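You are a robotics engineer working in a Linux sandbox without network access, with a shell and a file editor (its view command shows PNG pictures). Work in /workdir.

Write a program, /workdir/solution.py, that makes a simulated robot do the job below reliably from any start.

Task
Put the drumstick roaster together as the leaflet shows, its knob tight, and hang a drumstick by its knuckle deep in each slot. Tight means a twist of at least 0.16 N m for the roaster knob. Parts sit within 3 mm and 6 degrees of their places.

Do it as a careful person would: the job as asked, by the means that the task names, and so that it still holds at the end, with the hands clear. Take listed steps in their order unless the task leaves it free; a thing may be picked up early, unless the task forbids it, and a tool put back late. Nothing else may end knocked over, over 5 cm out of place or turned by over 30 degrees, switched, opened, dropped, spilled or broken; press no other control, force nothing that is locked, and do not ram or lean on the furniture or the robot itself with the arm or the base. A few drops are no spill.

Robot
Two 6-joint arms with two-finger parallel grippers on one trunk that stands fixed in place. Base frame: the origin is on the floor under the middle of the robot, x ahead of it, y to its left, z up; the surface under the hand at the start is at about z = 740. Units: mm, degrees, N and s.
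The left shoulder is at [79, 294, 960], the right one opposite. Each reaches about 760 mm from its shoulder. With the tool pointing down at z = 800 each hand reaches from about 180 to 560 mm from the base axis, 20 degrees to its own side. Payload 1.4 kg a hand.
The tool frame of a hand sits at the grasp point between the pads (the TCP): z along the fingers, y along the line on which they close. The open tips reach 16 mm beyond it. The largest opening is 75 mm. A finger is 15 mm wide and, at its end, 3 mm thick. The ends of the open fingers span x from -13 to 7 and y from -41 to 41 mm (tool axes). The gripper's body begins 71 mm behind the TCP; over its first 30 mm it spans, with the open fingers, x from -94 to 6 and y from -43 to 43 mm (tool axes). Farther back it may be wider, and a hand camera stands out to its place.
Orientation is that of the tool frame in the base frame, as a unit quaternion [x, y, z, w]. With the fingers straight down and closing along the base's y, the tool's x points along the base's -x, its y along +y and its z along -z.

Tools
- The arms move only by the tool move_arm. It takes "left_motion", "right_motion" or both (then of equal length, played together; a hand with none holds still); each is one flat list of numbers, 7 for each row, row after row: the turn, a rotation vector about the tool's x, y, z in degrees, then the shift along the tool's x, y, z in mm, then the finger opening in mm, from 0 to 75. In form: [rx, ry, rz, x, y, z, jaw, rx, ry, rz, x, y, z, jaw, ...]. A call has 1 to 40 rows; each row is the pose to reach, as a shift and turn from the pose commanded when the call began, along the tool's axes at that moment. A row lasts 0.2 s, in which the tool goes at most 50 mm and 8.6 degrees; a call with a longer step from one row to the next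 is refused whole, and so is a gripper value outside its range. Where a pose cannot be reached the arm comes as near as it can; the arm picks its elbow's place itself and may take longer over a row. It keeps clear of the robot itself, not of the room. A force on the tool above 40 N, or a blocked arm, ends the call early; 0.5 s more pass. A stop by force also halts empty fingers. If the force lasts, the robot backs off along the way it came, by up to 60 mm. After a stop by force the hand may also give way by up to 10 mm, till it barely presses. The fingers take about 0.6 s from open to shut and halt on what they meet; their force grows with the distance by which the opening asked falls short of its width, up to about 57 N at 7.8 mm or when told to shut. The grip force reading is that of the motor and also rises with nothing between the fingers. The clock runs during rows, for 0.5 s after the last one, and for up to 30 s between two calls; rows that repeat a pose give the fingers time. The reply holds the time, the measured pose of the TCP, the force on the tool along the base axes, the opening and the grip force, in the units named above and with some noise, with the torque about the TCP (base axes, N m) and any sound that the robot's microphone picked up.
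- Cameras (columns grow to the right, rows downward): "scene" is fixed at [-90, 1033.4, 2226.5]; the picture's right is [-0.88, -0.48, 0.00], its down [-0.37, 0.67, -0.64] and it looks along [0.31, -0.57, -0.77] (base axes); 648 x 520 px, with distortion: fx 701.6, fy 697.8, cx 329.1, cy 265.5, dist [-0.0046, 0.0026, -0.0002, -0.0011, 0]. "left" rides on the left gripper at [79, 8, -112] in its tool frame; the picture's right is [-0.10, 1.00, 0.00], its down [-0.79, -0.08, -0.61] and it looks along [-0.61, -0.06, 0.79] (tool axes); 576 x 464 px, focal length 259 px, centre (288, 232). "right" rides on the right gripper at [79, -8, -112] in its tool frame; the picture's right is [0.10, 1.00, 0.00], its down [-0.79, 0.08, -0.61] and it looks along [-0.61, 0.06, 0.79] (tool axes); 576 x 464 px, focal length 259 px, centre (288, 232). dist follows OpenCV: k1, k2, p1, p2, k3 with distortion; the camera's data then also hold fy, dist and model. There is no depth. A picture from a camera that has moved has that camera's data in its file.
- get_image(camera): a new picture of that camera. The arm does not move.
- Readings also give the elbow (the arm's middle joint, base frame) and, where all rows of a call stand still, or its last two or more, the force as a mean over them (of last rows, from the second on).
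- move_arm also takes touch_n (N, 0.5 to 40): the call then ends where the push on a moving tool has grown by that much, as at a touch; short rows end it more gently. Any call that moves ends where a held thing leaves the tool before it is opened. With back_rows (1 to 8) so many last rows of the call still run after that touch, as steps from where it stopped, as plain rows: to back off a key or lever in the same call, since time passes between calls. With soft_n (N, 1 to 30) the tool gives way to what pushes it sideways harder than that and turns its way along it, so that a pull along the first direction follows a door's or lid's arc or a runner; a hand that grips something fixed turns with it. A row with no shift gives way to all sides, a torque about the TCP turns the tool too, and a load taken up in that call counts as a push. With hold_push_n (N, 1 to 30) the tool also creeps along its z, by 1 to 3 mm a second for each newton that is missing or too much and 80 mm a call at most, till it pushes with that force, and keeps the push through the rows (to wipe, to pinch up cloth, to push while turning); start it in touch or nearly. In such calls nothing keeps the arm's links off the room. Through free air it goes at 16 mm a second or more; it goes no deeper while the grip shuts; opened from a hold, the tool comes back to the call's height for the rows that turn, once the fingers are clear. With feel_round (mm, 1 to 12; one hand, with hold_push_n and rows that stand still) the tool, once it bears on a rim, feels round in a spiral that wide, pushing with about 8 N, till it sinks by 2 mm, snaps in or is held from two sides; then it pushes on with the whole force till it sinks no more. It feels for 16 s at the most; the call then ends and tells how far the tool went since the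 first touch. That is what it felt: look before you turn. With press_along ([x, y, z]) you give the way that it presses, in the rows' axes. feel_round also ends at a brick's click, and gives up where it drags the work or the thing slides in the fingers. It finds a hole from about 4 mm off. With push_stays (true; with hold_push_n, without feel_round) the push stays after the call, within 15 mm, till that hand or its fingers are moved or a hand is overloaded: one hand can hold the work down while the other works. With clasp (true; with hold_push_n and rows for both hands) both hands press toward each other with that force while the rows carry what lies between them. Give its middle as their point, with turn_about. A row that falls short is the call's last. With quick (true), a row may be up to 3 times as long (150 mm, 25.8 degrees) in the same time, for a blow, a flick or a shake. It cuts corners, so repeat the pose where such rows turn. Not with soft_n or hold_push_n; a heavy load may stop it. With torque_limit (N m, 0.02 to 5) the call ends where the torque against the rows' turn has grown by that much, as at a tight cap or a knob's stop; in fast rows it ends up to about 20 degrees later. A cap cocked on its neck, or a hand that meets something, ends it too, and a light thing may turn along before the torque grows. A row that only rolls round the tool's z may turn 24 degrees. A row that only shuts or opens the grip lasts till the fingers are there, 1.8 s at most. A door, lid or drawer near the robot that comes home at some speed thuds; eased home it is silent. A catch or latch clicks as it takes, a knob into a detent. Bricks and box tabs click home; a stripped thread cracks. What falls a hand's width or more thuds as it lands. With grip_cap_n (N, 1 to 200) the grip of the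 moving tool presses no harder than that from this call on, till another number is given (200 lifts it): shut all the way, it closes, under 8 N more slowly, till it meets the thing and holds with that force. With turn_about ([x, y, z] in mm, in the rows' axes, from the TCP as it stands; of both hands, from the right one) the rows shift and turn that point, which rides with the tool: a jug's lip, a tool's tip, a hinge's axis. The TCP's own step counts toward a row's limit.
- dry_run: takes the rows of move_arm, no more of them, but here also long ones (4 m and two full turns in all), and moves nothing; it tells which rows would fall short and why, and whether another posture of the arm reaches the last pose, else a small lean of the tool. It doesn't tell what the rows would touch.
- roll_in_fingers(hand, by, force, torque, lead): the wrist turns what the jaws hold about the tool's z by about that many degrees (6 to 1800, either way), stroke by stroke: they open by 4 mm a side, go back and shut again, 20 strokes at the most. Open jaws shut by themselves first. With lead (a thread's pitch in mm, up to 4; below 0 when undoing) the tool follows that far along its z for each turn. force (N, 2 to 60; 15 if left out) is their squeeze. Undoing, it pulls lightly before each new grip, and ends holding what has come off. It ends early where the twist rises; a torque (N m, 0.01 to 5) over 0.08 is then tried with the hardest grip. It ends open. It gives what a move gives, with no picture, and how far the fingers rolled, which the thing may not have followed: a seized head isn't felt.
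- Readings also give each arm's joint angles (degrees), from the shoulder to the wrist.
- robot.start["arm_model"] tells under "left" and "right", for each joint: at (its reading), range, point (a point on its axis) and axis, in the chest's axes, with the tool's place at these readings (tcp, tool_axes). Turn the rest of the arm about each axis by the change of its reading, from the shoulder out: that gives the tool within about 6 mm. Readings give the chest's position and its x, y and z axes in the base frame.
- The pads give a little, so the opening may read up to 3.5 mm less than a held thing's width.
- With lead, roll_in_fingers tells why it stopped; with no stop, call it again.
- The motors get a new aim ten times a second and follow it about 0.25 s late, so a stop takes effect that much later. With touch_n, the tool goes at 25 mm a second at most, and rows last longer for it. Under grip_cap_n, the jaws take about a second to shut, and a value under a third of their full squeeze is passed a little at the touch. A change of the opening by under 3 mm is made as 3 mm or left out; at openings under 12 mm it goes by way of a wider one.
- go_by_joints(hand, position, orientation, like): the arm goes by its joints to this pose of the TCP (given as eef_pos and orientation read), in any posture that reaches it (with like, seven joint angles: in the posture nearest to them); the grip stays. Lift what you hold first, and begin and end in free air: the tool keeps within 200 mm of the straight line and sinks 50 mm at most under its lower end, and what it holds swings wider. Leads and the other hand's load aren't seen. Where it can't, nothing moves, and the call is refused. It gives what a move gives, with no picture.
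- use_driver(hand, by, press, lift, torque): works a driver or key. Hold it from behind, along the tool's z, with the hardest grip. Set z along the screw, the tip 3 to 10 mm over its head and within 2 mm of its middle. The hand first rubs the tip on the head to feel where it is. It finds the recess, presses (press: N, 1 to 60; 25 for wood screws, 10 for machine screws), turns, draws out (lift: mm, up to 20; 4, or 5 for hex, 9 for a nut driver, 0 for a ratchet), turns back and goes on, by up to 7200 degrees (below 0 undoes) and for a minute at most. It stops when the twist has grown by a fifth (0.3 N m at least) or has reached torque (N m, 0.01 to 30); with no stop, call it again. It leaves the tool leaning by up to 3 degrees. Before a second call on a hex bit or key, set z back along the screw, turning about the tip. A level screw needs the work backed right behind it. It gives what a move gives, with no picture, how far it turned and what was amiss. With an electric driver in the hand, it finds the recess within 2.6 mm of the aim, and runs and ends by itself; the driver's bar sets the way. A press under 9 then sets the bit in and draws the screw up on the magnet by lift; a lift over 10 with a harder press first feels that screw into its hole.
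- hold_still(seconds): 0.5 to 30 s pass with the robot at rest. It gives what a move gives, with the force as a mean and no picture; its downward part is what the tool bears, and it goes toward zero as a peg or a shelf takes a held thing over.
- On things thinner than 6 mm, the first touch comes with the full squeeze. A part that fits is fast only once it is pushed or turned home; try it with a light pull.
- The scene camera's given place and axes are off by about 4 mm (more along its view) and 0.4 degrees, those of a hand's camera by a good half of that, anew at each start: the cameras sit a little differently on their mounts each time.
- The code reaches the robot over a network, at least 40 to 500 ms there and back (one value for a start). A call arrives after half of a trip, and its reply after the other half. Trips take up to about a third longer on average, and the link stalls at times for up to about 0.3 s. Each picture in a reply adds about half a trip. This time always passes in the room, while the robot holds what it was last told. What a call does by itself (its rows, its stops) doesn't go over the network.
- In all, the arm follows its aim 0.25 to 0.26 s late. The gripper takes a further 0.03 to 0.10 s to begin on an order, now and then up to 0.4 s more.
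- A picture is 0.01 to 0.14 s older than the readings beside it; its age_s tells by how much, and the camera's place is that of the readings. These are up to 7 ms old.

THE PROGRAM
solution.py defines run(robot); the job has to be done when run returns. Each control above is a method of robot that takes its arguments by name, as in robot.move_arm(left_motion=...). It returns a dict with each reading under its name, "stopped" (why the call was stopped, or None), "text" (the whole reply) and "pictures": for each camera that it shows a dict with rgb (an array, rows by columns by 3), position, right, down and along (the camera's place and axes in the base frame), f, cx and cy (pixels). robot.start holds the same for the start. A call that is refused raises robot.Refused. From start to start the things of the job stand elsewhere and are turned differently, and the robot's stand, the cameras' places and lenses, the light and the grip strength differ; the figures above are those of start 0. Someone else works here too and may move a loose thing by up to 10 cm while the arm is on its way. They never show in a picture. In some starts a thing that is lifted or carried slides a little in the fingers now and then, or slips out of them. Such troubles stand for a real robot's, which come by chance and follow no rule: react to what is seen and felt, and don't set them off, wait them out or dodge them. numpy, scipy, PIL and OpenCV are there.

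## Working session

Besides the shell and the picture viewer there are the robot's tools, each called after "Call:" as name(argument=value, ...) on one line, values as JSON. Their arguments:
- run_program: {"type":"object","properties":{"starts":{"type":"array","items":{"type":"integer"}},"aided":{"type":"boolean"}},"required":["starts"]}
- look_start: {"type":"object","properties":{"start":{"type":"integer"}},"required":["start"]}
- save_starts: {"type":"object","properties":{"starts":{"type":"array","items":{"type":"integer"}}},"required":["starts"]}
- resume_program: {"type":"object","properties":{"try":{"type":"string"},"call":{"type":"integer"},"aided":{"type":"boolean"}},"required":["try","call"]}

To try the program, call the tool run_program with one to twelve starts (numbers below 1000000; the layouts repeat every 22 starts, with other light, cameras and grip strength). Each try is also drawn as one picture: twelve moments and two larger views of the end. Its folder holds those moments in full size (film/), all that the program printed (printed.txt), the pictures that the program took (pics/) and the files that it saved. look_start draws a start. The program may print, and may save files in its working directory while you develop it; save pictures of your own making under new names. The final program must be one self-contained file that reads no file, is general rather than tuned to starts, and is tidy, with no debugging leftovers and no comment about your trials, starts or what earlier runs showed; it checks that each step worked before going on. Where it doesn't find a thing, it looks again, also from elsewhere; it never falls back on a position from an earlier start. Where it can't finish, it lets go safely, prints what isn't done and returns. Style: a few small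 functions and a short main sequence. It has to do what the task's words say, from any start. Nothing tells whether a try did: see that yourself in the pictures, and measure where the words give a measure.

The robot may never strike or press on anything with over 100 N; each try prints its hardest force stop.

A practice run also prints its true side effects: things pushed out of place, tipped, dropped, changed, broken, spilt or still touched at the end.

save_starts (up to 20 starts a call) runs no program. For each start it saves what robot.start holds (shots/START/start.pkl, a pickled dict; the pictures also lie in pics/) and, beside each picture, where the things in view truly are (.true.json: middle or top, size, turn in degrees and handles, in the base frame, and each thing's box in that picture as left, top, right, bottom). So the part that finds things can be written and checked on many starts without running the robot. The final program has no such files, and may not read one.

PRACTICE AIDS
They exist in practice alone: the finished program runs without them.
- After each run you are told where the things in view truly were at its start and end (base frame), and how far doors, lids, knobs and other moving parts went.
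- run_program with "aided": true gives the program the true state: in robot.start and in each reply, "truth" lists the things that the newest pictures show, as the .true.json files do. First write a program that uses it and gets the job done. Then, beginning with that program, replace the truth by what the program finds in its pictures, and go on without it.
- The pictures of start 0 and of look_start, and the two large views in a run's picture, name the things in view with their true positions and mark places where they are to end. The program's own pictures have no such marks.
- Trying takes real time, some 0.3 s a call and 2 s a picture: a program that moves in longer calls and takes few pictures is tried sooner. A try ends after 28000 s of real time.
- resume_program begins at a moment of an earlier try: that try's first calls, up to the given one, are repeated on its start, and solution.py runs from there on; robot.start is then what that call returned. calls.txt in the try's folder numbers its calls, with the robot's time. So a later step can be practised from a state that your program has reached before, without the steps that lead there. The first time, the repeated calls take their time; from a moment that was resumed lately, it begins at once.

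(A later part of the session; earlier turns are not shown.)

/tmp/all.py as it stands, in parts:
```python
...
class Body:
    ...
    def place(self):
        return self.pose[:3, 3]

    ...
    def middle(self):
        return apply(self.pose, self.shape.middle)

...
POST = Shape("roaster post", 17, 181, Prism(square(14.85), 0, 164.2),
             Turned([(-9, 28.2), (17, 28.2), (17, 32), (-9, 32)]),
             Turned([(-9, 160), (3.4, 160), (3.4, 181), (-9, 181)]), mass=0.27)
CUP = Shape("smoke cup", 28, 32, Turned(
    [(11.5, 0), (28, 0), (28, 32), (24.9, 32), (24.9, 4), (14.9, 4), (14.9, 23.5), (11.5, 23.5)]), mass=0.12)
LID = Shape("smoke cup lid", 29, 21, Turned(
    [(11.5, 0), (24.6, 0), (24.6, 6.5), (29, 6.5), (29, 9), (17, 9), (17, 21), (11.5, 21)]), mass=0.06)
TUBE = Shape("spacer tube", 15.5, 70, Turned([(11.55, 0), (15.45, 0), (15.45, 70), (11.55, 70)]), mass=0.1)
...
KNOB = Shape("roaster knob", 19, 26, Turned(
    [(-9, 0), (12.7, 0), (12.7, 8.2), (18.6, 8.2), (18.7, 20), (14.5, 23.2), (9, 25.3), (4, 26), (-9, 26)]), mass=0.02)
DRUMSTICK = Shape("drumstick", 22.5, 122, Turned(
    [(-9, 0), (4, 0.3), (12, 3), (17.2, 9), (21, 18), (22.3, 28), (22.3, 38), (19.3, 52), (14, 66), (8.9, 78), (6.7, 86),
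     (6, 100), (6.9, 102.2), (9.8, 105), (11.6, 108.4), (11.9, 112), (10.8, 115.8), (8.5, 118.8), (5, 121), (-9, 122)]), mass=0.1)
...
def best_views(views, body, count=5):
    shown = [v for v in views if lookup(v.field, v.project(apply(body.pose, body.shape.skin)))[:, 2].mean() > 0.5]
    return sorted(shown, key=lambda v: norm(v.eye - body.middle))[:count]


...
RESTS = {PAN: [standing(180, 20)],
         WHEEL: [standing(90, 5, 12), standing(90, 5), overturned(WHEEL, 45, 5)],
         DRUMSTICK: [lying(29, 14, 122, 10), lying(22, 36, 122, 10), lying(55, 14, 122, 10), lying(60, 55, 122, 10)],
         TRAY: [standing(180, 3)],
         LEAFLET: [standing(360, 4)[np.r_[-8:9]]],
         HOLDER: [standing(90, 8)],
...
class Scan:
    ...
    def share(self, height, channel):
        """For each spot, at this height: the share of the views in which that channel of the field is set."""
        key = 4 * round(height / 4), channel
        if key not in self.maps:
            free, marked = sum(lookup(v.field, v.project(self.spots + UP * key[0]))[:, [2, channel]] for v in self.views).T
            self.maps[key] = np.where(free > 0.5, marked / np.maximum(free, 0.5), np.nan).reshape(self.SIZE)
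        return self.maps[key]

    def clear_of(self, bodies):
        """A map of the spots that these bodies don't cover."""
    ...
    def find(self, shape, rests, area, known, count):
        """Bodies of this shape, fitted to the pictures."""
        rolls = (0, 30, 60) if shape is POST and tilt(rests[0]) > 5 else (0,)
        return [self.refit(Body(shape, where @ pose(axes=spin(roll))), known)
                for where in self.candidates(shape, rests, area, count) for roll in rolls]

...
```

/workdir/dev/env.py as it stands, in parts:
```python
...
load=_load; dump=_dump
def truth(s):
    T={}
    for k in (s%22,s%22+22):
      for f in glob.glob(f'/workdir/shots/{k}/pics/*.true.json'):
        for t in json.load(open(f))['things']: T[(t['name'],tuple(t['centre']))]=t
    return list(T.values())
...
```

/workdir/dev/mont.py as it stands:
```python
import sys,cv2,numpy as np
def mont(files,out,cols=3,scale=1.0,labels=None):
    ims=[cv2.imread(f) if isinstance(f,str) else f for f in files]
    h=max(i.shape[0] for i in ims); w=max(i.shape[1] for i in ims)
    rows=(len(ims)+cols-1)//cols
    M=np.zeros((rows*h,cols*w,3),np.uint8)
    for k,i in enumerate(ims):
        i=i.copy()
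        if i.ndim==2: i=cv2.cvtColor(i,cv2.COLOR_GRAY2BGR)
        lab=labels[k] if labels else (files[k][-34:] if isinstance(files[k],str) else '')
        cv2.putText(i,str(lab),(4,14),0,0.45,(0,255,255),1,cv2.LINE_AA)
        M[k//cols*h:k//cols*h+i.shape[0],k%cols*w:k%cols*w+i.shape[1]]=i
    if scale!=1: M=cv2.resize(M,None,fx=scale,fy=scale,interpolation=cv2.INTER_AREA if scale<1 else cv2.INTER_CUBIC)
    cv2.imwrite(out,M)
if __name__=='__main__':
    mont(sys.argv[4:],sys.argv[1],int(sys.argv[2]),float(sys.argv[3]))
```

```bash
cd /workdir; cat src/n_hang.py src/o_main.py; cat dev/tail.py dev/x1.py dev/build.sh dev/lg.sh dev/res.py
```

```text
# ---------------------------------------------------------------- hanging the drumsticks

KNUCKLE, KNUCKLE_WIDTH = 111, 23.5   # where the knuckle is on a drumstick
NECK = 102.8                         # where a hanging drumstick meets the wheel's top
DEEP, OUTSIDE = 66.5, 104            # how far from the post it is at the end of a slot, and before its mouth
FIRM = 25                            # the grip's force on a knuckle
RAISED = 5.5                         # how much higher than it will hang it is slid in


def knuckle_grip(lean):
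    """The tool's pose in the frame of a drumstick that it holds by the knuckle."""
    return pose(KNUCKLE * UP, aim(lean, 0)) @ pose((2, 0, -PAD))


def in_slot(wheel, slot, radius=DEEP, raised=0, turned=0):
    return wheel.pose @ pose(np.multiply.outer(radius, level(360 / SLOTS * slot)) + np.multiply.outer(4 - NECK + raised, UP), spin(turned))


def hanging_costs(cell, arm, slot, grips):
    """What speaks against sliding a drumstick into the slot, by each of these grips and each way round."""
    wheel, turns = cell.the(WHEEL), np.arange(0, 360, 10)
    outer, inner = (in_slot(wheel, slot, radius, RAISED, turns) @ grips[:, None] for radius in (OUTSIDE + 15, DEEP))
    stops = arm.chain.solve(np.stack([outer, inner, inner @ pose(-BACK * UP), moved(outer, 15 * UP)]))
    joints, costs = joint_room(stops - arm.chain.errors[:6]).min(0), np.full(outer.shape[:2], np.inf)
    good = joints > 6
    if good.any():
        gaps = cell.room(arm, stops[:3, good].reshape(-1, 6), 40, [wheel, *cell.all(DRUMSTICK)]).reshape(3, -1).min(0)
        lean = 1 + inner[good][:, 2, 2] + 0.5 * (stops[1, good, 5] / 60) ** 2
        costs[good] = np.where(gaps > 5, 12 / joints[good] + 8 / np.maximum(gaps, 5) + lean, np.inf)
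    return costs, turns


def gap_between(arm, angles, other, other_angles):
    (centres, radii), (balls, widths) = arm.balls(angles, 56), other.balls(other_angles, 56)
    return (norm(centres[:, :, None] - balls[:, None], axis=-1) - radii[:, None] - widths).min()


def meeting(cell, giver, taker, grip, count=1500):
    """Poses of both tools in which one hand can take the drumstick from the other by this grip."""
    places = DICE.uniform((300, -200, TABLE + 120), (520, 200, TABLE + 280), (count, 3))
    yaws = heading((places - taker.chain.base).T) + DICE.uniform(-40, 40, count)
    taking = pose(places, aim(DICE.uniform(10, 60, count), yaws, DICE.uniform(-40, 40, count)))[:, None]
    sticks = taking @ inverse(grip) @ pose(axes=spin(np.arange(0, 360, 15)))
    giving, taking = np.broadcast_arrays(sticks @ inverse(giver.hold), taking)
    giving, taking, sticks = (poses.reshape(-1, 4, 4) for poses in (giving, taking, sticks))
    stops = [arm.chain.solve(np.stack([tools, tools @ pose(-BACK * UP)], 1)) for arm, tools in ((giver, giving), (taker, taking))]
    joints = np.minimum(joint_room(stops[0]), joint_room(stops[1])).min(1)
    costs = 15 / np.maximum(joints - 6, 0.01) + (sticks[:, 2, 3] - TABLE) / 100 + 2 * (1 - sticks[:, 2, 2])
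    costs += np.maximum(cell.scan.top.distance(sticks[:, :2, 3]) + 130, 0) / 40
    for k in np.argsort(costs)[:min((costs < 12).sum(), 400)]:
        if (min(cell.room(arm, angles[k], OPEN, [giver.held]).min() for arm, angles in zip((giver, taker), stops)) > 25
                and gap_between(giver, stops[0][k, :1], taker, stops[1][k]) > 30
                and gaps_to(cell.scenery(giver.held), apply(sticks[k], DRUMSTICK.skin), 0) > 30):
            log('meeting', costs[k], joints[k], taking[k, :3, 3], stops[0][k, 0].round(), stops[1][k, 0].round(), 'tilt', tilt(sticks[k]))
            return giving[k], taking[k]
    raise Trouble("the hands find no place to meet")


def hand_over(cell, giver, taker, grip):
    """Pass a drumstick that is held by its meat to the other hand, which takes it by the knuckle."""
    stick = giver.held
    taker.grip(OPEN)
    for _ in range(3):
        giving, taking = meeting(cell, giver, taker, grip)
        turned = inverse(giving @ giver.hold) @ taking
        cell.go(giver, giving)
        cell.go(taker, taking @ pose(-BACK * UP))
        views = [taker.look()]
        locate(cell, stick, views, (3, 3, 3, 0.1), [giver.hand])
        giver.hold = inverse(giver.tool) @ stick.pose
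        if norm(difference(taking, stick.pose @ turned)) < 22:
            break
    taker.grip(55)
    with way_back(taker):
        taker.settle(stick.pose @ turned @ pose(-12 * UP), within=(2, 3))
        views.append(taker.look())
        views[1].spread = VIEW_SPREAD / 20
        locate(cell, stick, views, (2.5, 2.5, 2.5, 0.1), [giver.hand])
        giver.hold = inverse(giver.tool) @ stick.pose
        close_on(taker, stick, stick.pose @ turned, FIRM, KNUCKLE_WIDTH)
    taker.load = DRUMSTICK.mass
    release(giver)


def sight_slot(cell, arm, stick):
    """Find the wheel, as this arm sees it, and with both cameras a drumstick at it."""
    wheel, other = cell.the(WHEEL), cell.other(arm)
    own, beside, hands, before = arm.look(), other.look(), [arm.hand, other.hand], wheel.pose
    own.spread = beside.spread = VIEW_SPREAD / 5
    locate(cell, wheel, [own], (2, 1.5, 0.5, 3), hands)
    carry_along([b for b in [*cell.built, *hanging(cell).values()] if b not in (wheel, arm.held)], wheel.pose @ inverse(before))
    twin = fit(Body(WHEEL, wheel.pose), [beside], cell.scenery(wheel) + hands, (3, 3, 0.5, 0.5))
    log('twin', twin.support, difference(wheel.pose, twin.pose))
    beside.pose = wheel.pose @ inverse(twin.pose) @ beside.pose
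    locate(cell, stick, [own, beside] if twin.support > 0.4 else [own], (2, 2, 2, 0.1), hands, 0.33)
    if arm.held:
        arm.hold = inverse(arm.tool) @ stick.pose


def slide_in(cell, arm, slot):
    """Slide the drumstick that the arm holds by its knuckle to the end of the slot, and leave it there."""
    stick, wheel, other = arm.held, cell.the(WHEEL), cell.other(arm)
    costs, turns = hanging_costs(cell, arm, slot, inverse(arm.hold)[None])
    if costs.min() == np.inf:
        raise Trouble("the drumstick can't be brought to its slot as it is held")

    def tool_at(radius, raised):
        return in_slot(wheel, slot, radius, raised, turns[costs.argmin()]) @ inverse(arm.hold)

    cell.go(arm, tool_at(OUTSIDE + 15, RAISED + 10), pace=20)
    neck = apply(in_slot(wheel, slot, OUTSIDE - 15), NECK * UP)
    stops = arm.solve(np.array([tool_at(DEEP, 0), tool_at(DEEP, 0) @ pose(-BACK * UP)]))
    watch(cell, other, neck, arm.chain.camera(arm.tool)[:3, 3] - neck, stops)
    radii = np.r_[np.arange(OUTSIDE - 4, DEEP - 4, -1.5), [DEEP - 4] * 3]
    for _ in range(4):
        sight_slot(cell, arm, stick)
        arm.settle(tool_at(radii[0], RAISED))
        log('mouth', difference(tool_at(OUTSIDE - 4, RAISED), arm.tool), 'hold', apply(arm.hold, KNUCKLE * UP))
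        with way_back(arm):
            arm.shiver(arm.solve(tool_at(radii, RAISED)), np.r_[np.full(len(radii) - 3, 2), 1.6, 1.2, 0])
            log('slid', apply(inverse(in_slot(wheel, slot) @ pose(axes=spin(45 * slot))) @ stick.pose, NECK * UP) - NECK * UP)
            sight_slot(cell, arm, stick)
        if depth(wheel, stick) < DEEP + 3:
            break
        arm.slide(tool_at(OUTSIDE + 4, RAISED))
    else:
        raise Trouble("a drumstick won't go into its slot")
    arm.settle(tool_at(DEEP - 3, 0.5), size=2.4, tries=1)
    release(arm)
    stick.pose = in_slot(wheel, slot)
    sight_slot(cell, arm, stick)
    log('HUNG', slot, depth(wheel, stick), difference(in_slot(wheel, slot), stick.pose))


def neck_place(wheel, stick):
    return apply(inverse(wheel.pose) @ stick.pose, NECK * UP)


def depth(wheel, stick):
    """How far the drumstick's neck is from the post."""
    return norm(neck_place(wheel, stick)[:2])


def hanging(cell, within=WHEEL.radius):
    """The drumsticks that hang on the wheel within this distance of the post, by slot."""
    return {round(heading(neck_place(wheel, stick)) * SLOTS / 360) % SLOTS: stick
            for wheel in cell.all(WHEEL) if wheel in cell.built for stick in cell.all(DRUMSTICK)
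            if depth(wheel, stick) < within and abs(neck_place(wheel, stick)[2]) < 20 and tilt(stick.pose) < 30}


def best_slot(cell, arm, slots):
    """The farthest of the slots that the arm can serve: its cost, the slot, the grip and the way round."""
    wheel, grips_there = cell.the(WHEEL), knuckle_grip(np.arange(15, 50, 7.5))
    for slot in sorted(slots, key=lambda slot: -norm(in_slot(wheel, slot)[:3, 3] - arm.chain.base)):
        costs, turns = hanging_costs(cell, arm, slot, grips_there)
        if costs.min() < np.inf:
            return costs.min(), slot, grips_there[costs.min(1).argmin()], turns[costs.min(0).argmin()]
    return np.inf, None, None, None


def hang_one(cell):
    """One hand picks a drumstick up by its meat; the other takes it by the knuckle and hangs it in a free slot."""
    hung = hanging(cell)
    loose = [stick for stick in cell.all(DRUMSTICK) if stick not in hung.values()]
    if not loose:
        raise Trouble("no more drumsticks are to be seen")
    options = {arm: best_slot(cell, cell.other(arm), set(range(SLOTS)) - set(hung)) for arm in cell.arms}
    there = np.array([[2 * options[arm][0]] for arm in cell.arms])
    giver = fetch(cell, min(loose, key=lambda stick: (best_grips(cell, stick, stick.pose)[0] + there).min()), there)
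    _, slot, grip, _ = options[giver]
    log('HANG slot', slot, 'lean', np.degrees(np.arccos(-grip[2, 2])))
    hand_over(cell, giver, cell.other(giver), grip)
    slide_in(cell, cell.other(giver), slot)
    checkpoint(cell, 'hung')


def hang_deeper(cell, slot):
    """Take a drumstick that hangs near the mouth of its slot out, and slide it in again."""
    stick, wheel = hanging(cell)[slot], cell.the(WHEEL)
    arm = min(cell.arms, key=lambda arm: best_slot(cell, arm, [slot])[0])
    _, _, grip, turned = best_slot(cell, arm, [slot])
    if grip is None:
        raise Trouble("a drumstick that hangs too far out is beyond reach")
    stick.pose = in_slot(wheel, slot, depth(wheel, stick), 0, turned)
    take_hold(cell, arm, stick, stick.pose @ grip, FIRM, KNUCKLE_WIDTH)
    arm.load = DRUMSTICK.mass
    arm.slide(*in_slot(wheel, slot, np.array([depth(wheel, stick), OUTSIDE + 15]), RAISED, turned) @ inverse(arm.hold), pace=4)
    slide_in(cell, arm, slot)


# ---------------------------------------------------------------- the job

def find_roaster(cell):
    """Find the pan in the scan, near where it was or farther off, and with it all that is on it."""
    pan, scan = cell.the(PAN), cell.scan
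    cell.built = cell.built or [pan]
    parts, found = cell.built + list(hanging(cell).values()), scan.refit(Body(PAN, pan.pose), cell.scenery(pan))
    if found.support < 0.5:
        area = (norm(scan.spots - pan.place, axis=1) < 250).reshape(scan.SIZE)
        found = distinct([found] + scan.find(PAN, RESTS[PAN][0], area, cell.scenery(*parts), 3))[0]
    check(found, 0.33)
    carry_along(parts, found.pose @ inverse(pan.pose))
    for core in [part for part in cell.built if part.shape in (POST, WHEEL)][-1:]:
        before = core.pose
        locate(cell, core, best_views(scan.views, core), (2, 1.5, 1, 4), least=0.3)
        carry_along([part for part in parts[1:] if part is not core], core.pose @ inverse(before))


def find_on_post(cell):
    """See whether the next part is on the post rather than elsewhere, and whether it is home."""
    for shape, (below, over, _, home) in list(SEATS.items())[len(cell.built) - 1:][:1]:
        base, scenery = cell.the(below), cell.scenery(*cell.all(shape))
        guesses = [Body(shape, base.pose @ pose(height * UP)) for height in np.arange(home, over + 10, 10)]
        best = max([cell.scan.refit(guess, scenery) for guess in guesses], key=lambda guess: guess.support)
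        log('on post', shape.name, best.support, best.place - base.place, [b.support for b in cell.all(shape)])
        if best.support > max([part.support for part in cell.all(shape)], default=0.55):
            cell.things = scenery + [best]
        cell.built += [part for part in cell.all(shape) if seated(part, base)]


def find_in_slots(cell):
    """Look for drumsticks in the slots that are thought to be free."""
    for slot in set(range(SLOTS)) - set(hanging(cell)) if cell.tight else ():
        guesses = [Body(DRUMSTICK, in_slot(cell.the(WHEEL), slot, radius)) for radius in (DEEP, DEEP + 13)]
        best = max([cell.scan.refit(guess, cell.things) for guess in guesses], key=lambda guess: guess.support)
        log('in slot', slot, best.support)
        cell.things += [best] * bool(best.support > 0.42)


def look_again(cell):
    """Survey the table anew, and find each thing where it was, where it belongs, or anywhere else."""
    cell.scan = Scan(survey(cell))
    take_stock(cell, cell.scan, [PAN])
    find_roaster(cell)
    hung = hanging(cell).values()
    lost = [body for body in cell.scenery(*cell.built, *cell.all(REST))
            if cell.scan.refit(body, cell.things).support < (0.33 if body in hung else 0.5)]
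    log('AGAIN', *[f"{b.shape.name[-4:]}{'H' * (b in hung)} {b.support:.2f}" for b in cell.scenery(*cell.built[1:])])
    cell.things = cell.scenery(*lost)
    find_in_slots(cell)
    take_stock(cell, cell.scan, RESTS)
    find_on_post(cell)
    cell.things += [body for body in lost if body.shape in (TRAY, HOLDER, LEAFLET) and not cell.all(body.shape)]
    log('NOW', *[f"{b.shape.name[-4:]} {b.support:.2f}" for b in cell.scenery(*cell.built[1:])], len(cell.built), *[f"{k}:{depth(cell.the(WHEEL), s):.1f}" for k, s in hanging(cell).items()])


def to_do(cell):
    """The steps that are still to be done, in their order, each with its name."""
    hung, deep = hanging(cell), hanging(cell, DEEP + 5)
    steps = [(f"fit the {shape.name}", functools.partial(fit_part, cell, shape)) for shape in list(SEATS)[max(len(cell.built) - 1, 0):]]
    steps += [("tighten the knob", lambda: (draw_pan(cell, cell.right), tighten(cell, cell.right)))] * (not cell.tight)
    steps += [("hang a drumstick deeper", functools.partial(hang_deeper, cell, slot)) for slot in hung if slot not in deep]
    return steps + [("hang a drumstick", functools.partial(hang_one, cell))] * (SLOTS - len(hung))


def work(cell):
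    """Look at how things stand, do what is left to do, and look at the outcome."""
    for arm in cell.arms:
        let_go(cell, arm)
    (look_again if cell.scan else get_bearings)(cell)
    checkpoint(cell, 'start of work')
    while to_do(cell):
        to_do(cell)[0][1]()
        if not to_do(cell):
            look_again(cell)


def run(robot):
    cell, failures = Cell(robot), []
    while failures.count(len(to_do(cell))) < 6 and len(failures) < 25:
        try:
            work(cell)
            print("The roaster is put together, and a drumstick hangs in each slot.")
            return
        except Exception as trouble:
            log('TROUBLE', trouble, [(f.name, f.lineno) for f in _tb.extract_tb(trouble.__traceback__)][2:]); checkpoint(cell, 'trouble')
            print("Starting over:", trouble)
            failures.append(len(to_do(cell)))
    for arm in cell.arms:
            let_go(cell, arm)
            cell.go(arm, parked(arm))
    print("Not done:", ", ".join(name for name, _ in to_do(cell)) or "the last check")

# ======== dev tail
import pickle as _pk, sys as _sys, time as _time, os as _os, io as _io, traceback as _tb
np.set_printoptions(precision=2,suppress=True,linewidth=190)
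_G=globals()
class _P(_pk.Pickler):
    def persistent_id(s,o):
        if isinstance(o,_Rec): return ('robot',)
        if isinstance(o,(Shape,Body)):
            for k,v in _G.items():
                if v is o and k.isupper(): return ('g',k)
        if isinstance(o,type) and _G.get(o.__name__) is o and o.__module__==Arm.__module__: return ('g',o.__name__)
    def reducer_override(s,o):
        t=type(o)
        if t.__module__==Arm.__module__ and _G.get(t.__name__) is t:
            d=dict(o.__dict__)
            if t is View: d.pop('logs',0); d.pop('field',0)
            if t is Shape: d['templates']={}
            if t is Scan: d['maps']={}
            if t is Outline or t is Prism or t is Turned: pass
            return (object.__new__,(t,),d)
        return NotImplemented
def _dump(o,f):
    with open(f,'wb') as h: _P(h).dump(o)
def _load(f,robot=None):
    class U(_pk.Unpickler):
        def persistent_load(s,i): return robot if i[0]=='robot' else _G[i[1]]
    return U(open(f,'rb')).load()
class _Rec:
    def __init__(s,robot):
        s.r=robot; s.start=robot.start; s.Refused=robot.Refused; s.n=0; s.last=robot.start; s.t=robot.start.get('time',0); s.truth=robot.start.get('truth'); s.f=open('rec.pkl','wb'); _pk.dump(('start',{},dict(robot.start)),s.f)
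    def __getattr__(s,name):
        def call(**k):
            r=getattr(s.r,name)(**k); s.n+=1; s.last=r; s.t=r.get('time',s.t); s.truth=r.get('truth') or s.truth
            _pk.dump((name,k,dict(r)),s.f); s.f.flush()
            if 'sound' in r['text'] or 'heard' in r['text']: log('SOUND',[l for l in r['text'].split('\n') if 'sound' in l or 'heard' in l])
            return r
        return call
_LOG=None; _R=None
def log(*a):
    global _LOG
    if _LOG is None: _LOG=open('log.txt','w')
    print(f'[{_R.n} {_R.t:.0f}s {_time.process_time():.0f}c]' if _R else '',*[round(float(x),2) if isinstance(x,(float,np.floating)) else x for x in a],file=_LOG,flush=True)
def checkpoint(cell,tag):
    _dump((cell,tag,_R.n),f'cp_{_R.n}.pkl'); log('CHECKPOINT',tag,'call',_R.n)
def _begin(robot,cp=None):
    global _R
    _R=_Rec(robot)
    if cp:
        cell,tag,_R.n=_load(cp,_R)
        for a in cell.arms:
            if 'load' not in a.__dict__: a.load=0; a.droop=DROOP
        return cell
    return Cell(_R)
def draw(view,bodies,around=None,size=None,out=420,scenery=(),fitted=True,plain=False):
    keep=view.pose
    if fitted and hasattr(view,'fitted'): view.pose=view.fitted
    b=bodies[0]; c=view.project(b.middle if around is None else np.array(around,float)); r=size or b.shape.reach*1.1
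    r=r*view.focal/max(20,((b.middle if around is None else around)-view.eye)@view.pose[:3,2]); k=out/(2*r)
    M=np.array([[-k,0,out/2+k*c[0]],[0,-k,out/2+k*c[1]]])
    im=cv2.warpAffine(view.rgb[:,:,::-1].copy(),M,(out,out),flags=cv2.INTER_CUBIC); im=(255*(im/255.)**0.6).astype(np.uint8)
    for b in ([] if plain else bodies):
        t=Trace(view,b,[*scenery,*bodies],3)
        for p,s in zip(t.pixels,t.support()):
            q=M@np.r_[p,1]; cv2.circle(im,(int(q[0]*16),int(q[1]*16)),16,(0,255,255) if s>0.35 else (255,0,255),-1,cv2.LINE_AA,4)
    view.pose=keep
    return im
def snap(tag,views,bodies,cell,around=None,size=None,but=()):
    if _R is None: return
    _os.makedirs('snap',exist_ok=True); name=f'snap/{_R.n:04d}_{tag}'
    cv2.imwrite(name+'.jpg',np.hstack([draw(v,bodies,around,size or max(50,bodies[0].shape.reach*1.2),360,cell.scenery(*bodies,*but)) for v in views]))
    _dump((views,bodies,cell.scenery(*bodies,*but)),name+'.pkl')
def tell(*bodies):
    if _R is None or not _R.truth: return
    out=[]
    for b in bodies:
        c=[t for t in _R.truth if t['name'].endswith(b.shape.name) or (b.shape is TRAY and t['name']=='sheet pan')]
        if c:
            t=min(c,key=lambda t:norm(b.middle-t['centre'])); out.append(f"{b.shape.name[-5:]} {t['centre']} err {b.middle-t['centre']} tilt {t['tilt']}/{tilt(b.pose):.1f} yaw {t['yaw']:.0f}/{heading(b.pose[:,0]):.0f}")
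    log('      true:',' | '.join(out))
_Cell=Cell
def run(robot, _run=run):
    global _R
    _R=_Rec(robot); _run(_R); log('END')
#!/bin/bash
# build.sh experiment.py : source parts + dev tail + experiment
cd /workdir; cat src/*.py dev/tail.py $1 > solution.py; python -m py_compile solution.py && wc -l solution.py
#!/bin/bash
# lg.sh run pattern width
cat /workdir/runs/$1*/log.txt | grep -E "${2:-.}" | sed 's/np.float64//g; s/  */ /g; s/\[ /[/g; s/ \]/]/g' | cut -c1-${3:-200}
"""Judge runs from their logs' last truth (aided) - usage: res.py RUN"""
import sys,glob,pickle,numpy as np
for d in sorted(glob.glob(f'/workdir/runs/{sys.argv[1]}*')):
    print(d.split('/')[-1],open(d+'/printed.txt').read().replace('Starting over: ','').replace('\n',' | ')[:600])
```

```bash
cd /workdir; ls runs | sed 's/_start/ /' | awk '{a[$1]=a[$1]" "$2} END{for(k in a) print k, a[k]}' | sort; du -sh runs; df -h . | tail -1; cat dev/env.py dev/t39.py dev/t31.py dev/ed.py; cat dev/dry.py dev/t32.py
```

```text
002  1
004  0
005  0
006  0 7
007  0
008  0
009  0
010  0
011  0
012  19 2 3 9
013  13
014  13 4
015  0 13
016  0 13
017  13
018  4
019  13
020  1 7
021  1 4 7
022  1
023  1
024  4
025  4
026  4
027  4
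028  4
029  4
030  13 3 4 9
031  13 19 3 9
13G	runs
/dev/vda        252G   15G   67G  19% /
import sys,pickle,glob,json,time,os
exec(compile(''.join(open(f).read() for f in sorted(glob.glob('/workdir/src/*.py'))+['/workdir/dev/tail.py']),'/tmp/all.py','exec'))
open('/tmp/all.py','w').write(''.join(open(f).read() for f in sorted(glob.glob('/workdir/src/*.py'))+['/workdir/dev/tail.py']))
sys.path.insert(0,'/workdir/dev')
from mont import mont
_LOG=sys.stdout
Chain.frame=np.eye(4)
load=_load; dump=_dump
def truth(s):
    T={}
    for k in (s%22,s%22+22):
      for f in glob.glob(f'/workdir/shots/{k}/pics/*.true.json'):
        for t in json.load(open(f))['things']: T[(t['name'],tuple(t['centre']))]=t
    return list(T.values())
def root(*a): return np.diag(np.array(a,float))
class Mock:
    class Refused(Exception): pass
    def __init__(s,n):
        s.start=pickle.load(open(f'/workdir/shots/{n}/start.pkl','rb')); s.T={k:read_pose(s.start,k) for k in('left','right')}; s.w={'left':75,'right':75}; s.t=0; s.n=0; s.pics=0
        s.ch={k:Chain(s.start,k) for k in s.T}
    def reply(s):
        r={'stopped':None,'text':'','time':s.t}
        for k,T in s.T.items(): r.update({k+'_eef_pos':T[:3,3],k+'_orientation':Rotation.from_matrix(T[:3,:3]).as_quat(),k+'_grip_width':s.w[k],k+'_wrist_force':[0,0,0],k+'_torque':[0,0,0],k+'_gripper_force':0})
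        return r
    def move_arm(s,**k):
        s.n+=1
        for side in s.T:
            if side+'_motion' in k:
                R=np.array(k[side+'_motion']).reshape(-1,7); P=pose(R[:,3:6],turn(R[:,:3])); Q=np.concatenate([np.eye(4)[None],P]); D=inverse(Q[:-1])@Q[1:]
                assert len(R)<=40 and norm(D[:,:3,3],axis=1).max()<=50 and norm(turn_vector(D),axis=1).max()<=8.6,(norm(D[:,:3,3],axis=1).max(),norm(turn_vector(D),axis=1).max())
                s.T[side]=s.T[side]@P[-1]; s.w[side]=R[-1,6]; s.t+=len(R)*.2+.8
        return s.reply()
    def get_image(s,camera):
        s.pics+=1; C=s.T[camera]@s.ch[camera].mount
        return {'text':'','pictures':{camera:{**s.start['pictures'][camera],'position':C[:3,3],'right':C[:3,0],'down':C[:3,1],'along':C[:3,2]}}}
def near(views,p,n=3): 
    vs=[v for v in views if v.inside(v.project(p),20) and in_sight(p[None],v.eye,[v.hand])[0]]
    return sorted(vs,key=lambda v:norm(v.eye-p))[:n]
def defaults(f):
    import inspect; return {k:v.default for k,v in inspect.signature(f).parameters.items()}
NAMES={'roaster pan':PAN,'roaster post':POST,'smoke cup':CUP,'smoke cup lid':LID,'spacer tube':TUBE,'slotted wheel':WHEEL,'roaster knob':KNOB,'post holder':HOLDER,'sheet pan':TRAY}
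def true_bodies(s):
    return {NAMES[t['name']]:Body(NAMES[t['name']],pose((*t['centre'][:2],t['foot_top_z'][0]),spin(t['yaw']))) for t in truth(s) if t['name'] in NAMES and t['tilt']<2}
def records(run):
    f=open(glob.glob(f'/workdir/runs/{run}*/rec.pkl')[0],'rb'); out=[]
    while True:
        try: out.append(pickle.load(f))
        except EOFError: return out
def joint_log(run,side='right'):
    R=records(run); st=R[0][2]; ch=Chain(st,side); cmd=read_pose(st,side); q0=ch.solve(cmd); out=[]
    for n,(name,k,r) in enumerate(R):
        if name=='move_arm' and side+'_motion' in k:
            M=np.array(k[side+'_motion']).reshape(-1,7); P=cmd@pose(M[:,3:6],turn(M[:,:3])); cmd=P[-1]; q=ch.solve(read_pose(r,side))
            out.append((n,ch.solve(P),q0,q,r)); q0=q
    return out
from env import *
cell=load('/workdir/runs/031_start13/cp_126.pkl')[0]; cup=cell.the(CUP); sc=cell.scan
fl=Body(CUP,cup.pose@overturned(CUP)[0]); sc.refit(fl,cell.scenery(cup)); print(fl.support, sc.refit(cup,cell.things).support)
vs=best_views(sc.views,cup)[:3]
T=[draw(v,[fl],None,45,300,cell.scenery(cup),fitted=False) for v in vs]
for f in ('0131_locate','0139_hold'):
    views,(b,),s=load(f'/workdir/runs/031_start13/snap/{f}.pkl'); g=fit(Body(CUP,b.pose@overturned(CUP)[0]),views,s,(2,2,2,1)); print(f,b.support,g.support)
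    T+=[draw(views[-1],[g],None,45,300,s)]
T.append(draw(views[-1],[b],None,45,300,s))
cell=load('/workdir/runs/031_start9/cp_38.pkl')[0]; pan=cell.the(PAN); sc=cell.scan
g=sc.refit(Body(PAN,pan.pose@pose(axes=spin(90))),cell.scenery(pan)); print(pan.support,g.support)
U=[draw(v,[pan],None,140,450,cell.things,fitted=False) for v in best_views(sc.views,pan)[:4]]
cv2.imwrite('/workdir/viz/m1.png',np.vstack([np.hstack(T),np.hstack(U)]))
cell=load('/workdir/runs/031_start9/cp_128.pkl')[0]; cup=cell.the(CUP); base=cell.the(POST)
print([(b.shape.name[-4:],b.middle.round()) for b in cell.things if b.shape is not DRUMSTICK])
there=best_grips(cell,cup,base.pose@pose(32*UP),169,DROPS)[0]; here=best_grips(cell,cup,cup.pose)[0]
g=grips(CUP)[:,0]; pit=np.degrees(np.arctan2(g[:,0,2]+0,-g[:,2,2])).round(); h=(g[:,:3,3]+PAD*g[:,:3,2])[:,2].round()
for k in range(len(g)):
    if min(here[:,k].min(),there[:,k].min())<99: print(pit[k],h[k],here[:,k].round(1),there[:,k].round(1),end=' | ')
from env import *
for f in sys.argv[1:]:
    cell=load(glob.glob(f'/workdir/runs/{f}/cp_36.pkl')[0])[0]; s=int(f.split('start')[1])
    cell.things=[b for b in cell.things if b.shape is not DRUMSTICK]; sc=cell.scan; t=time.time()
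    area=sc.clear_of([b for b in cell.things if b.shape is not TRAY])
    F=distinct(sc.find(DRUMSTICK,RESTS[DRUMSTICK][0],area,cell.things,17))
    TT=np.array([t['centre'] for t in truth(s) if 'drumstick' in t['name']])
    print(f,round(time.time()-t))
    for b in F:
        k=norm(TT-b.middle,axis=1).argmin(); print('  %.2f'%b.support,(b.middle-TT[k]).round(),round(tilt(b.pose)),end=';')
    print()
def sub(p,a,b):
    p='/workdir/src/'+p; s=open(p).read(); assert s.count(a)==1,(p,a,s.count(a)); open(p,'w').write(s.replace(a,b))
def cut(p,a,b,new):
    p='/workdir/src/'+p; s=open(p).read(); i=s.index(a); j=s.index(b,i) if b else len(s); open(p,'w').write(s[:i]+new+s[j:])
"""Planning-only harness: perfect arms, no vision."""
from env import *
import env
G=env.__dict__
def _fit(body,views,scenery,spread,scales=1): body.support=0.7; return body
def _refine(bodies,*a):
    for b in bodies: b.support=0.7
    for v in a[0]: v.fitted=v.pose
G.update(fit=_fit,search=lambda *a:None,refine=_refine,snap=lambda *a,**k:None,checkpoint=lambda *a:None,tell=lambda *a:None)
def quiet(): G['log']=lambda *a:None
def perfect(cell):
    class R: last={'right_gripper_force':0,'left_gripper_force':0}; n=0; t=0; truth=None
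    G['_R']=R
    def send(self,commands,**o):
        self.command=commands[-1]; R.n+=1+len(commands)//40; R.t+=0.8+0.2*len(commands)
        if self.opening>0: self.width=self.opening
        elif self.width>0 and 'grip_cap_n' in o:
            tcp=apply(self.tool,PAD*UP); b=min(cell.things,key=lambda b:b.distance(tcp[None])[0]+(3 if b.shape is POST else 0) if b.shape is not REST else 99)
            ys=np.arange(-37,37,0.5); inside=ys[np.min([b.distance(tcp+ys[:,None]*self.tool[:3,1]+dz*self.tool[:3,2]) for dz in (-5,0,3.5)],0)<0]; self.width=np.ptp(inside) if len(inside) else 0
        if self.held: self.held.pose=self.tool@self.hold
    def goto(self,path,*a,**o):
        q=np.array(path[-1]); self.drag=np.zeros(6); r=q
        for _ in range(3): r=q-self.chain.bend(r,self.load)
        self.read=r; send(self,[self.chain.as_read(r)]*len(path))
        if o.get('torque_limit'):
            R.strokes=getattr(R,'strokes',0)+1
            if R.strokes>3: raise Trouble('torque')
    class V: pose=np.eye(4)
    def look(self): R.n+=1; return V()
    Arm.send=send; Arm.play=goto; Arm.shiver=goto; Arm.look=look
    return R
def layout(s):
    cell=Cell(Mock(s)); B=true_bodies(s); cell.things=list(B.values()); cell.built=[B[PAN]]
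    for t in truth(s):
        if t['name']=='chicken drumstick':
            rest=lying(29,14,122,1)[0]; d=level(t['yaw']-90); 
            where=pose(axes=spin(t['yaw']-90))@rest; cell.things.append(Body(DRUMSTICK,moved(where,(*t['centre'][:2],TABLE))))
    if WHEEL in B: cell.things.append(Body(REST,pose((*B[WHEEL].place[:2],TABLE))))
    class S: pass
    cell.scan=sc=S(); sc.cells=np.indices(Scan.SIZE).reshape(2,-1).T; sc.spots=np.c_[Scan.LOW+3*sc.cells,np.full(len(sc.cells),TABLE)]
    edge=max(230,B[PAN].place[0]-225); sc.top=Outline(square(640,1240,edge+320)-(0,100))
    return cell

def assembled(s):
    cell=layout(s); pan=cell.all(PAN)[0]
    for sh,(below,_,_,home) in SEATS.items():
        if not cell.all(sh): cell.things.append(Body(sh,np.eye(4)))
        b=cell.all(sh)[0]; b.pose=cell.all(below)[0].pose@pose(UP*home); cell.built.append(b)
    return cell
from dry import *
import traceback as _tb
for s in map(int,sys.argv[1:]):
    cell=layout(s); R=perfect(cell); t=time.time()
    G['log']=lambda *a: print(' ',*[round(float(x),1) if isinstance(x,float) else x for x in a]) if a[0] in('PLAN','DRAW') else None
    G['knob_is_down']=lambda *a: True
    print('LAYOUT',s)
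    try:
        while to_do(cell): to_do(cell)[0][1]()
        st=hanging(cell)[3]; st.pose=in_slot(cell.the(WHEEL),3,80); print(to_do(cell)); to_do(cell)[0][1](); print(to_do(cell))
    except Trouble as e: print('TROUBLE',e,[(f.name,f.line[:60]) for f in _tb.extract_tb(e.__traceback__)][1:-1])
    print(R.n,round(R.t),round(time.time()-t))
```

View /workdir/start0/pics/000_scene.png

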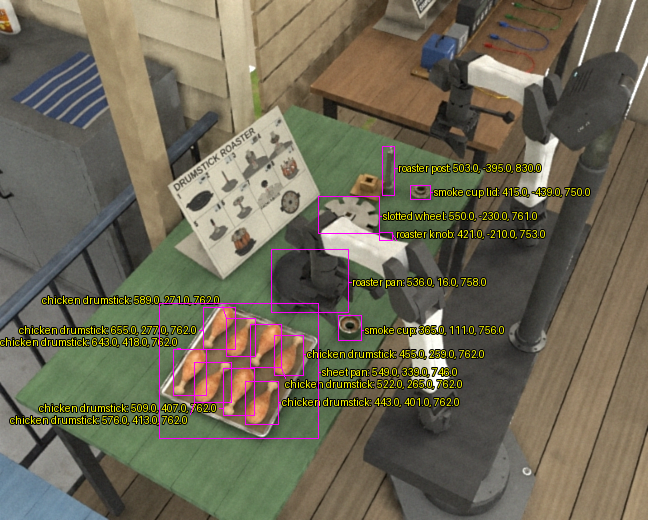

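```bash
cd /workdir; dev/lg.sh 031_start9 'FOUND|AGAIN|NOW|TROUBLE|PLAN|on post|SEAT' 260 | head -30; dev/lg.sh 030_start9 'FOUND' 260; ls runs/03*/cp_3[0-9].pkl runs/02*/cp_3[0-9].pkl
cat > dev/t40.py <<'E'
from env import *
for s in range(22):
    T=truth(s); print(s,' '.join(f"{t['name'].split()[-1][:5]}({t['centre'][0]:.0f},{t['centre'][1]:.0f}{',T%.0f'%t['tilt'] if t['tilt']>3 else ''})" for t in T if 'drum' not in t['name']))
E
cd dev; python t40.py
```

```text
[38 66s 116c] FOUND pan 0.60 heel 0.75 tick 0.78 tick 0.76 tick 0.71 tick 0.71 tick 0.71 tick 0.71 tick 0.70 tick 0.68 tray 0.59 flet 0.68 lder 0.75 knob 0.54 tube 0.73 cup 0.54 lid 0.74 post 0.71 rest 0.00
[38 66s 121c] PLAN roaster post right 23.41 tool z [0.38 -0.55 -0.74] at [567.57 -722.31 751.1] [[0.69 -0.72 -0.04]
[57 130s 122c] TROUBLE the roaster post had to be put down, to be gripped anew [('fit_part', 1577), ('fetch', 1492)]
[95 196s 128c] AGAIN pan 0.60 heel 0.73 tick 0.76 tick 0.74 tick 0.74 tick 0.69 tick 0.69 tick 0.70 tick 0.70 tick 0.67 tray 0.62 flet 0.69 lder 0.72 knob 0.53 tube 0.75 cup 0.64 lid 0.75 post 0.67 rest 0.00
[95 196s 131c] on post roaster post 0.19 [-7.15 -3.42 38.02] [(0.6704566895550076)]
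[95 196s 131c] NOW pan 0.60 heel 0.73 tick 0.76 tick 0.74 tick 0.74 tick 0.69 tick 0.69 tick 0.70 tick 0.70 tick 0.67 tray 0.62 flet 0.69 lder 0.72 knob 0.53 tube 0.75 cup 0.64 lid 0.75 post 0.67 rest 0.00 1
[95 196s 132c] PLAN roaster post right 7.85 tool z [-0.33 0.12 -0.94] at [362.75 -223.59 755.12] None
[128 267s 135c] SEAT [0.12 0.66 -1.19 0.16 0.4 1.52]
[128 267s 144c] TROUBLE no grip will do for the smoke cup [('fit_part', 1577), ('fetch', 1484), ('plan', 1380)]
[166 350s 151c] AGAIN pan 0.58 heel 0.72 tick 0.76 tick 0.74 tick 0.71 tick 0.70 tick 0.71 tick 0.71 tick 0.68 tick 0.68 tray 0.65 flet 0.70 lder 0.72 knob 0.57 tube 0.71 cup 0.59 lid 0.76 rest 0.00
[166 350s 160c] on post smoke cup 0.24 [-3. 3.47 178.03] [(0.5904614207500511)]
[166 350s 160c] NOW pan 0.58 heel 0.72 tick 0.76 tick 0.74 tick 0.71 tick 0.70 tick 0.71 tick 0.71 tick 0.68 tick 0.68 tray 0.65 flet 0.70 lder 0.72 knob 0.57 tube 0.71 cup 0.59 lid 0.76 rest 0.00 2
[166 350s 172c] TROUBLE no grip will do for the smoke cup [('fit_part', 1577), ('fetch', 1484), ('plan', 1380)]
[204 439s 178c] AGAIN pan 0.58 heel 0.73 tick 0.75 tick 0.76 tick 0.69 tick 0.68 tick 0.73 tick 0.71 tick 0.70 tick 0.68 tray 0.62 flet 0.69 lder 0.74 knob 0.52 tube 0.73 cup 0.71 lid 0.75 rest 0.00
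[204 439s 185c] on post smoke cup 0.28 [2.5 0.32 183.07] [(0.7115223839209288)]
[204 439s 185c] NOW pan 0.58 heel 0.73 tick 0.75 tick 0.76 tick 0.69 tick 0.68 tick 0.73 tick 0.71 tick 0.70 tick 0.68 tray 0.62 flet 0.69 lder 0.74 knob 0.52 tube 0.73 cup 0.71 lid 0.75 rest 0.00 2
[204 439s 193c] TROUBLE no grip will do for the smoke cup [('fit_part', 1577), ('fetch', 1484), ('plan', 1380)]
[242 522s 199c] AGAIN pan 0.58 heel 0.73 tick 0.75 tick 0.75 tick 0.72 tick 0.70 tick 0.71 tick 0.70 tick 0.71 tick 0.68 tray 0.60 flet 0.67 lder 0.72 knob 0.52 tube 0.80 cup 0.71 lid 0.73 rest 0.00
[242 522s 207c] on post smoke cup 0.28 [7.19 2.36 181.64] [(0.7115936147113642)]
[242 522s 207c] NOW pan 0.58 heel 0.73 tick 0.75 tick 0.75 tick 0.72 tick 0.70 tick 0.71 tick 0.70 tick 0.71 tick 0.68 tray 0.60 flet 0.67 lder 0.72 knob 0.52 tube 0.80 cup 0.71 lid 0.73 rest 0.00 2
[242 522s 216c] TROUBLE no grip will do for the smoke cup [('fit_part', 1577), ('fetch', 1484), ('plan', 1380)]
[280 608s 223c] AGAIN pan 0.58 heel 0.72 tick 0.76 tick 0.72 tick 0.72 tick 0.70 tick 0.72 tick 0.70 tick 0.68 tick 0.67 tray 0.63 flet 0.71 lder 0.74 knob 0.57 tube 0.69 cup 0.68 lid 0.77 rest 0.00
[280 608s 231c] on post smoke cup 0.24 [6.3 -8.66 175.54] [(0.6779628899256964)]
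[280 608s 231c] NOW pan 0.58 heel 0.72 tick 0.76 tick 0.72 tick 0.72 tick 0.70 tick 0.72 tick 0.70 tick 0.68 tick 0.67 tray 0.63 flet 0.71 lder 0.74 knob 0.57 tube 0.69 cup 0.68 lid 0.77 rest 0.00 2
[280 608s 242c] TROUBLE no grip will do for the smoke cup [('fit_part', 1577), ('fetch', 1484), ('plan', 1380)]
[318 698s 250c] AGAIN pan 0.58 heel 0.73 tick 0.77 tick 0.75 tick 0.70 tick 0.67 tick 0.73 tick 0.70 tick 0.69 tick 0.69 tray 0.61 flet 0.71 lder 0.75 knob 0.54 tube 0.72 cup 0.66 lid 0.75 rest 0.00
[318 698s 257c] on post smoke cup 0.28 [4.87 -1.06 182.65] [(0.6574595345796009)]
[318 698s 257c] NOW pan 0.58 heel 0.73 tick 0.77 tick 0.75 tick 0.70 tick 0.67 tick 0.73 tick 0.70 tick 0.69 tick 0.69 tray 0.61 flet 0.71 lder 0.75 knob 0.54 tube 0.72 cup 0.66 lid 0.75 rest 0.00 2
[318 698s 268c] TROUBLE no grip will do for the smoke cup [('fit_part', 1577), ('fetch', 1484), ('plan', 1380)]
[38 67s 95c] FOUND [('r pan', 0.67), ('wheel', 0.75), ('stick', 0.78), ('stick', 0.75), ('stick', 0.72), ('stick', 0.71), ('stick', 0.71), ('stick', 0.71), ('stick', 0.7), ('stick', 0.69), ('tray', 0.62), ('aflet', 0.67), ('older', 0.75), (' knob', 0.78), (' t
runs/020_start1/cp_36.pkl
runs/020_start7/cp_36.pkl
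runs/021_start1/cp_36.pkl
runs/021_start4/cp_36.pkl
runs/021_start7/cp_36.pkl
runs/030_start13/cp_38.pkl
runs/030_start3/cp_38.pkl
runs/030_start4/cp_38.pkl
runs/030_start9/cp_38.pkl
runs/031_start13/cp_38.pkl
runs/031_start19/cp_38.pkl
runs/031_start3/cp_38.pkl
runs/031_start9/cp_38.pkl
0 pan(536,16) post(503,-395) cup(365,111) lid(415,-439) tube(362,-116) wheel(550,-230) knob(421,-210) pan(549,339) holde(560,-382)
1 pan(433,-153) post(588,-519) cup(324,-366) lid(486,-663) tube(373,-446) wheel(500,-380) knob(282,-501) pan(427,148) holde(520,-520)
2 pan(561,-83) post(465,-548) cup(380,-546) lid(405,-421) tube(716,-560) wheel(550,-330) knob(354,-276) holde(570,-470) pan(496,278)
3 pan(570,20) post(546,-469,T94) cup(413,-71) lid(489,-448) tube(494,-199) wheel(672,-216,T6) knob(412,-246) pan(514,371)
4 pan(499,-90) post(524,-552) cup(441,-575) lid(333,-214) tube(427,-297) wheel(550,-330) knob(424,-479) holde(570,-470)
5 pan(545,-133) post(539,-617) cup(380,-454) lid(373,-290) tube(345,-157) wheel(550,-380) knob(462,-528) pan(465,192)
6 pan(531,-18) post(316,-408) cup(415,-348) lid(342,-197) tube(482,-446) wheel(583,-270) knob(446,-521) holde(570,-420) pan(507,322)
7 pan(470,-80) post(284,-375) cup(299,-292) lid(323,-556) tube(293,-466) wheel(469,-315) knob(430,-561) pan(442,259)
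8 pan(521,-86) post(424,-499) cup(386,-275) lid(356,-388) tube(572,-594) wheel(550,-330) knob(489,-466) holde(570,-470)
9 pan(498,-186) post(542,-738,T93) cup(318,-123) lid(303,-460) tube(319,-576) wheel(500,-430) knob(281,-262) holde(512,-587) pan(459,157)
10 pan(571,-39) post(346,-281) cup(346,-112) lid(621,-557) tube(412,-269) wheel(563,-275) knob(427,-460) pan(508,327) rest(563,-275)
11 pan(476,12) post(440,-421) cup(406,-186) lid(335,-307) tube(406,-346) wheel(550,-230) knob(377,-459) holde(570,-370)
12 pan(524,-72) post(670,-174) cup(344,-174) lid(312,-314) tube(351,-475) wheel(465,-323) knob(523,-588) pan(494,250)
13 pan(546,-181) post(465,-395) cup(388,-429) lid(427,-539) tube(416,-628) wheel(606,-425) knob(512,-649) holde(620,-570)
14 pan(558,-54) post(308,-421) cup(492,-519) lid(326,-210) tube(315,-96) wheel(550,-280) knob(357,-487) holde(570,-420) pan(533,281)
15 pan(515,-85) post(329,-446) cup(333,-98) lid(342,-244) tube(349,-559) wheel(550,-330) knob(520,-603) holde(570,-470)
16 pan(482,-164) post(597,-632) cup(374,-466) lid(301,-567) tube(377,-313) wheel(552,-401) knob(550,-702) holde(520,-570)
17 pan(458,16) post(557,-434) cup(365,-171) lid(338,-314) tube(257,-297) wheel(500,-230) knob(331,-435) pan(449,337) holde(490,-403)
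18 pan(504,-159) post(342,-603) cup(295,-62) lid(353,-518) tube(302,-239) wheel(502,-376) knob(364,-318) rest(502,-376)
19 pan(453,-179) post(472,-606) cup(350,-414) lid(319,-510) tube(289,-227) wheel(500,-430) knob(295,-619) skewe(430,794,T90)
20 pan(533,-41) post(425,-309) cup(327,-26) lid(467,-550) tube(351,-377) wheel(550,-280) knob(384,-448) pan(510,299)
21 pan(554,25) post(613,-386) cup(372,-213) lid(362,-444) tube(402,-347) wheel(542,-220) knob(491,-486) holde(559,-376)
```

```bash
cd /workdir/dev; cat > t41.py <<'E'
from env import *
for r in ('030_start9','031_start9'):
    cell=load(f'/workdir/runs/{r}/cp_38.pkl')[0]; sc=cell.scan
    print(r,sc.top.corners.round().tolist(),[(b.shape.name[-4:],b.middle.round()) for b in cell.things if b.shape.radius<40 and b.shape is not DRUMSTICK])
    known=[b for b in cell.things if b.shape not in (KNOB,TUBE,CUP,LID,POST)]
    area=sc.clear_of(known)
    for sh in (KNOB,CUP):
        t=time.time()
        for b in sc.find(sh,RESTS[sh][0],area,known,8): print('  ',sh.name[-4:],'%.2f'%b.support,b.place.round(),len(best_views(sc.views,b)))
        print(time.time()-t)
    im=np.dstack([np.nan_to_num(sc.share(h,3),nan=0.5) for h in (4,12,24)]); im=np.uint8(im*255); im[~area]//=2
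    cv2.imwrite(f'/workdir/viz/a_{r}.png',cv2.resize(im[::-1,::-1],None,fx=2,fy=2))
cv2.imwrite('/workdir/viz/m1.png',np.vstack([cv2.imread(f'/workdir/viz/a_{r}.png') for r in ('030_start9','031_start9')]))
E
python t41.py
```

```text
030_start9 [[231.0, 447.0], [262.0, -791.0], [908.0, -775.0], [877.0, 464.0]] [('knob', array([ 291., -253.,  754.])), ('tube', array([ 338., -564.,  775.])), (' cup', array([ 325., -112.,  755.])), (' lid', array([ 319., -450.,  751.])), ('post', array([ 565., -720.,  753.]))]
   knob 0.78 [ 291. -252.  742.] 4
   knob 0.54 [ 324. -115.  746.] 5
   knob 0.36 [ 340. -561.  741.] 4
   knob 0.52 [ 333. -115.  747.] 5
   knob 0.49 [ 315. -459.  730.] 5
   knob 0.55 [ 324. -115.  747.] 5
   knob 0.52 [ 315. -440.  739.] 5
   knob 0.47 [ 311. -457.  736.] 5
2.499974250793457
    cup 0.65 [ 325. -112.  740.] 5
    cup 0.36 [ 318. -450.  741.] 5
    cup 0.35 [ 313. -443.  739.] 5
    cup 0.65 [ 325. -112.  739.] 5
    cup 0.65 [ 325. -112.  740.] 5
    cup 0.35 [ 318. -450.  745.] 4
    cup 0.19 [ 283. -246.  730.] 4
    cup 0.36 [ 318. -450.  745.] 4
2.6809377670288086
031_start9 [[231.0, 451.0], [263.0, -794.0], [909.0, -778.0], [877.0, 467.0]] [('knob', array([ 320., -114.,  772.])), ('tube', array([ 340., -565.,  775.])), (' cup', array([ 734., -114.,  784.])), (' lid', array([ 320., -451.,  751.])), ('post', array([ 568., -722.,  751.]))]
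   knob 0.53 [ 325. -114.  748.] 5
   knob 0.75 [ 292. -253.  742.] 4
   knob 0.53 [ 334. -116.  745.] 5
   knob 0.47 [ 325. -441.  740.] 5
   knob 0.34 [ 342. -562.  740.] 4
   knob 0.54 [ 317. -441.  739.] 5
   knob 0.53 [ 326. -114.  745.] 5
   knob 0.46 [ 313. -458.  733.] 5
2.4978320598602295
    cup 0.66 [ 326. -112.  741.] 5
    cup 0.37 [ 320. -450.  738.] 5
    cup 0.39 [ 318. -450.  723.] 5
    cup 0.66 [ 326. -112.  741.] 5
    cup 0.32 [ 319. -451.  747.] 4
    cup 0.66 [ 326. -112.  741.] 5
    cup 0.19 [ 286. -246.  740.] 4
    cup 0.66 [ 326. -112.  741.] 5
2.631471633911133
```

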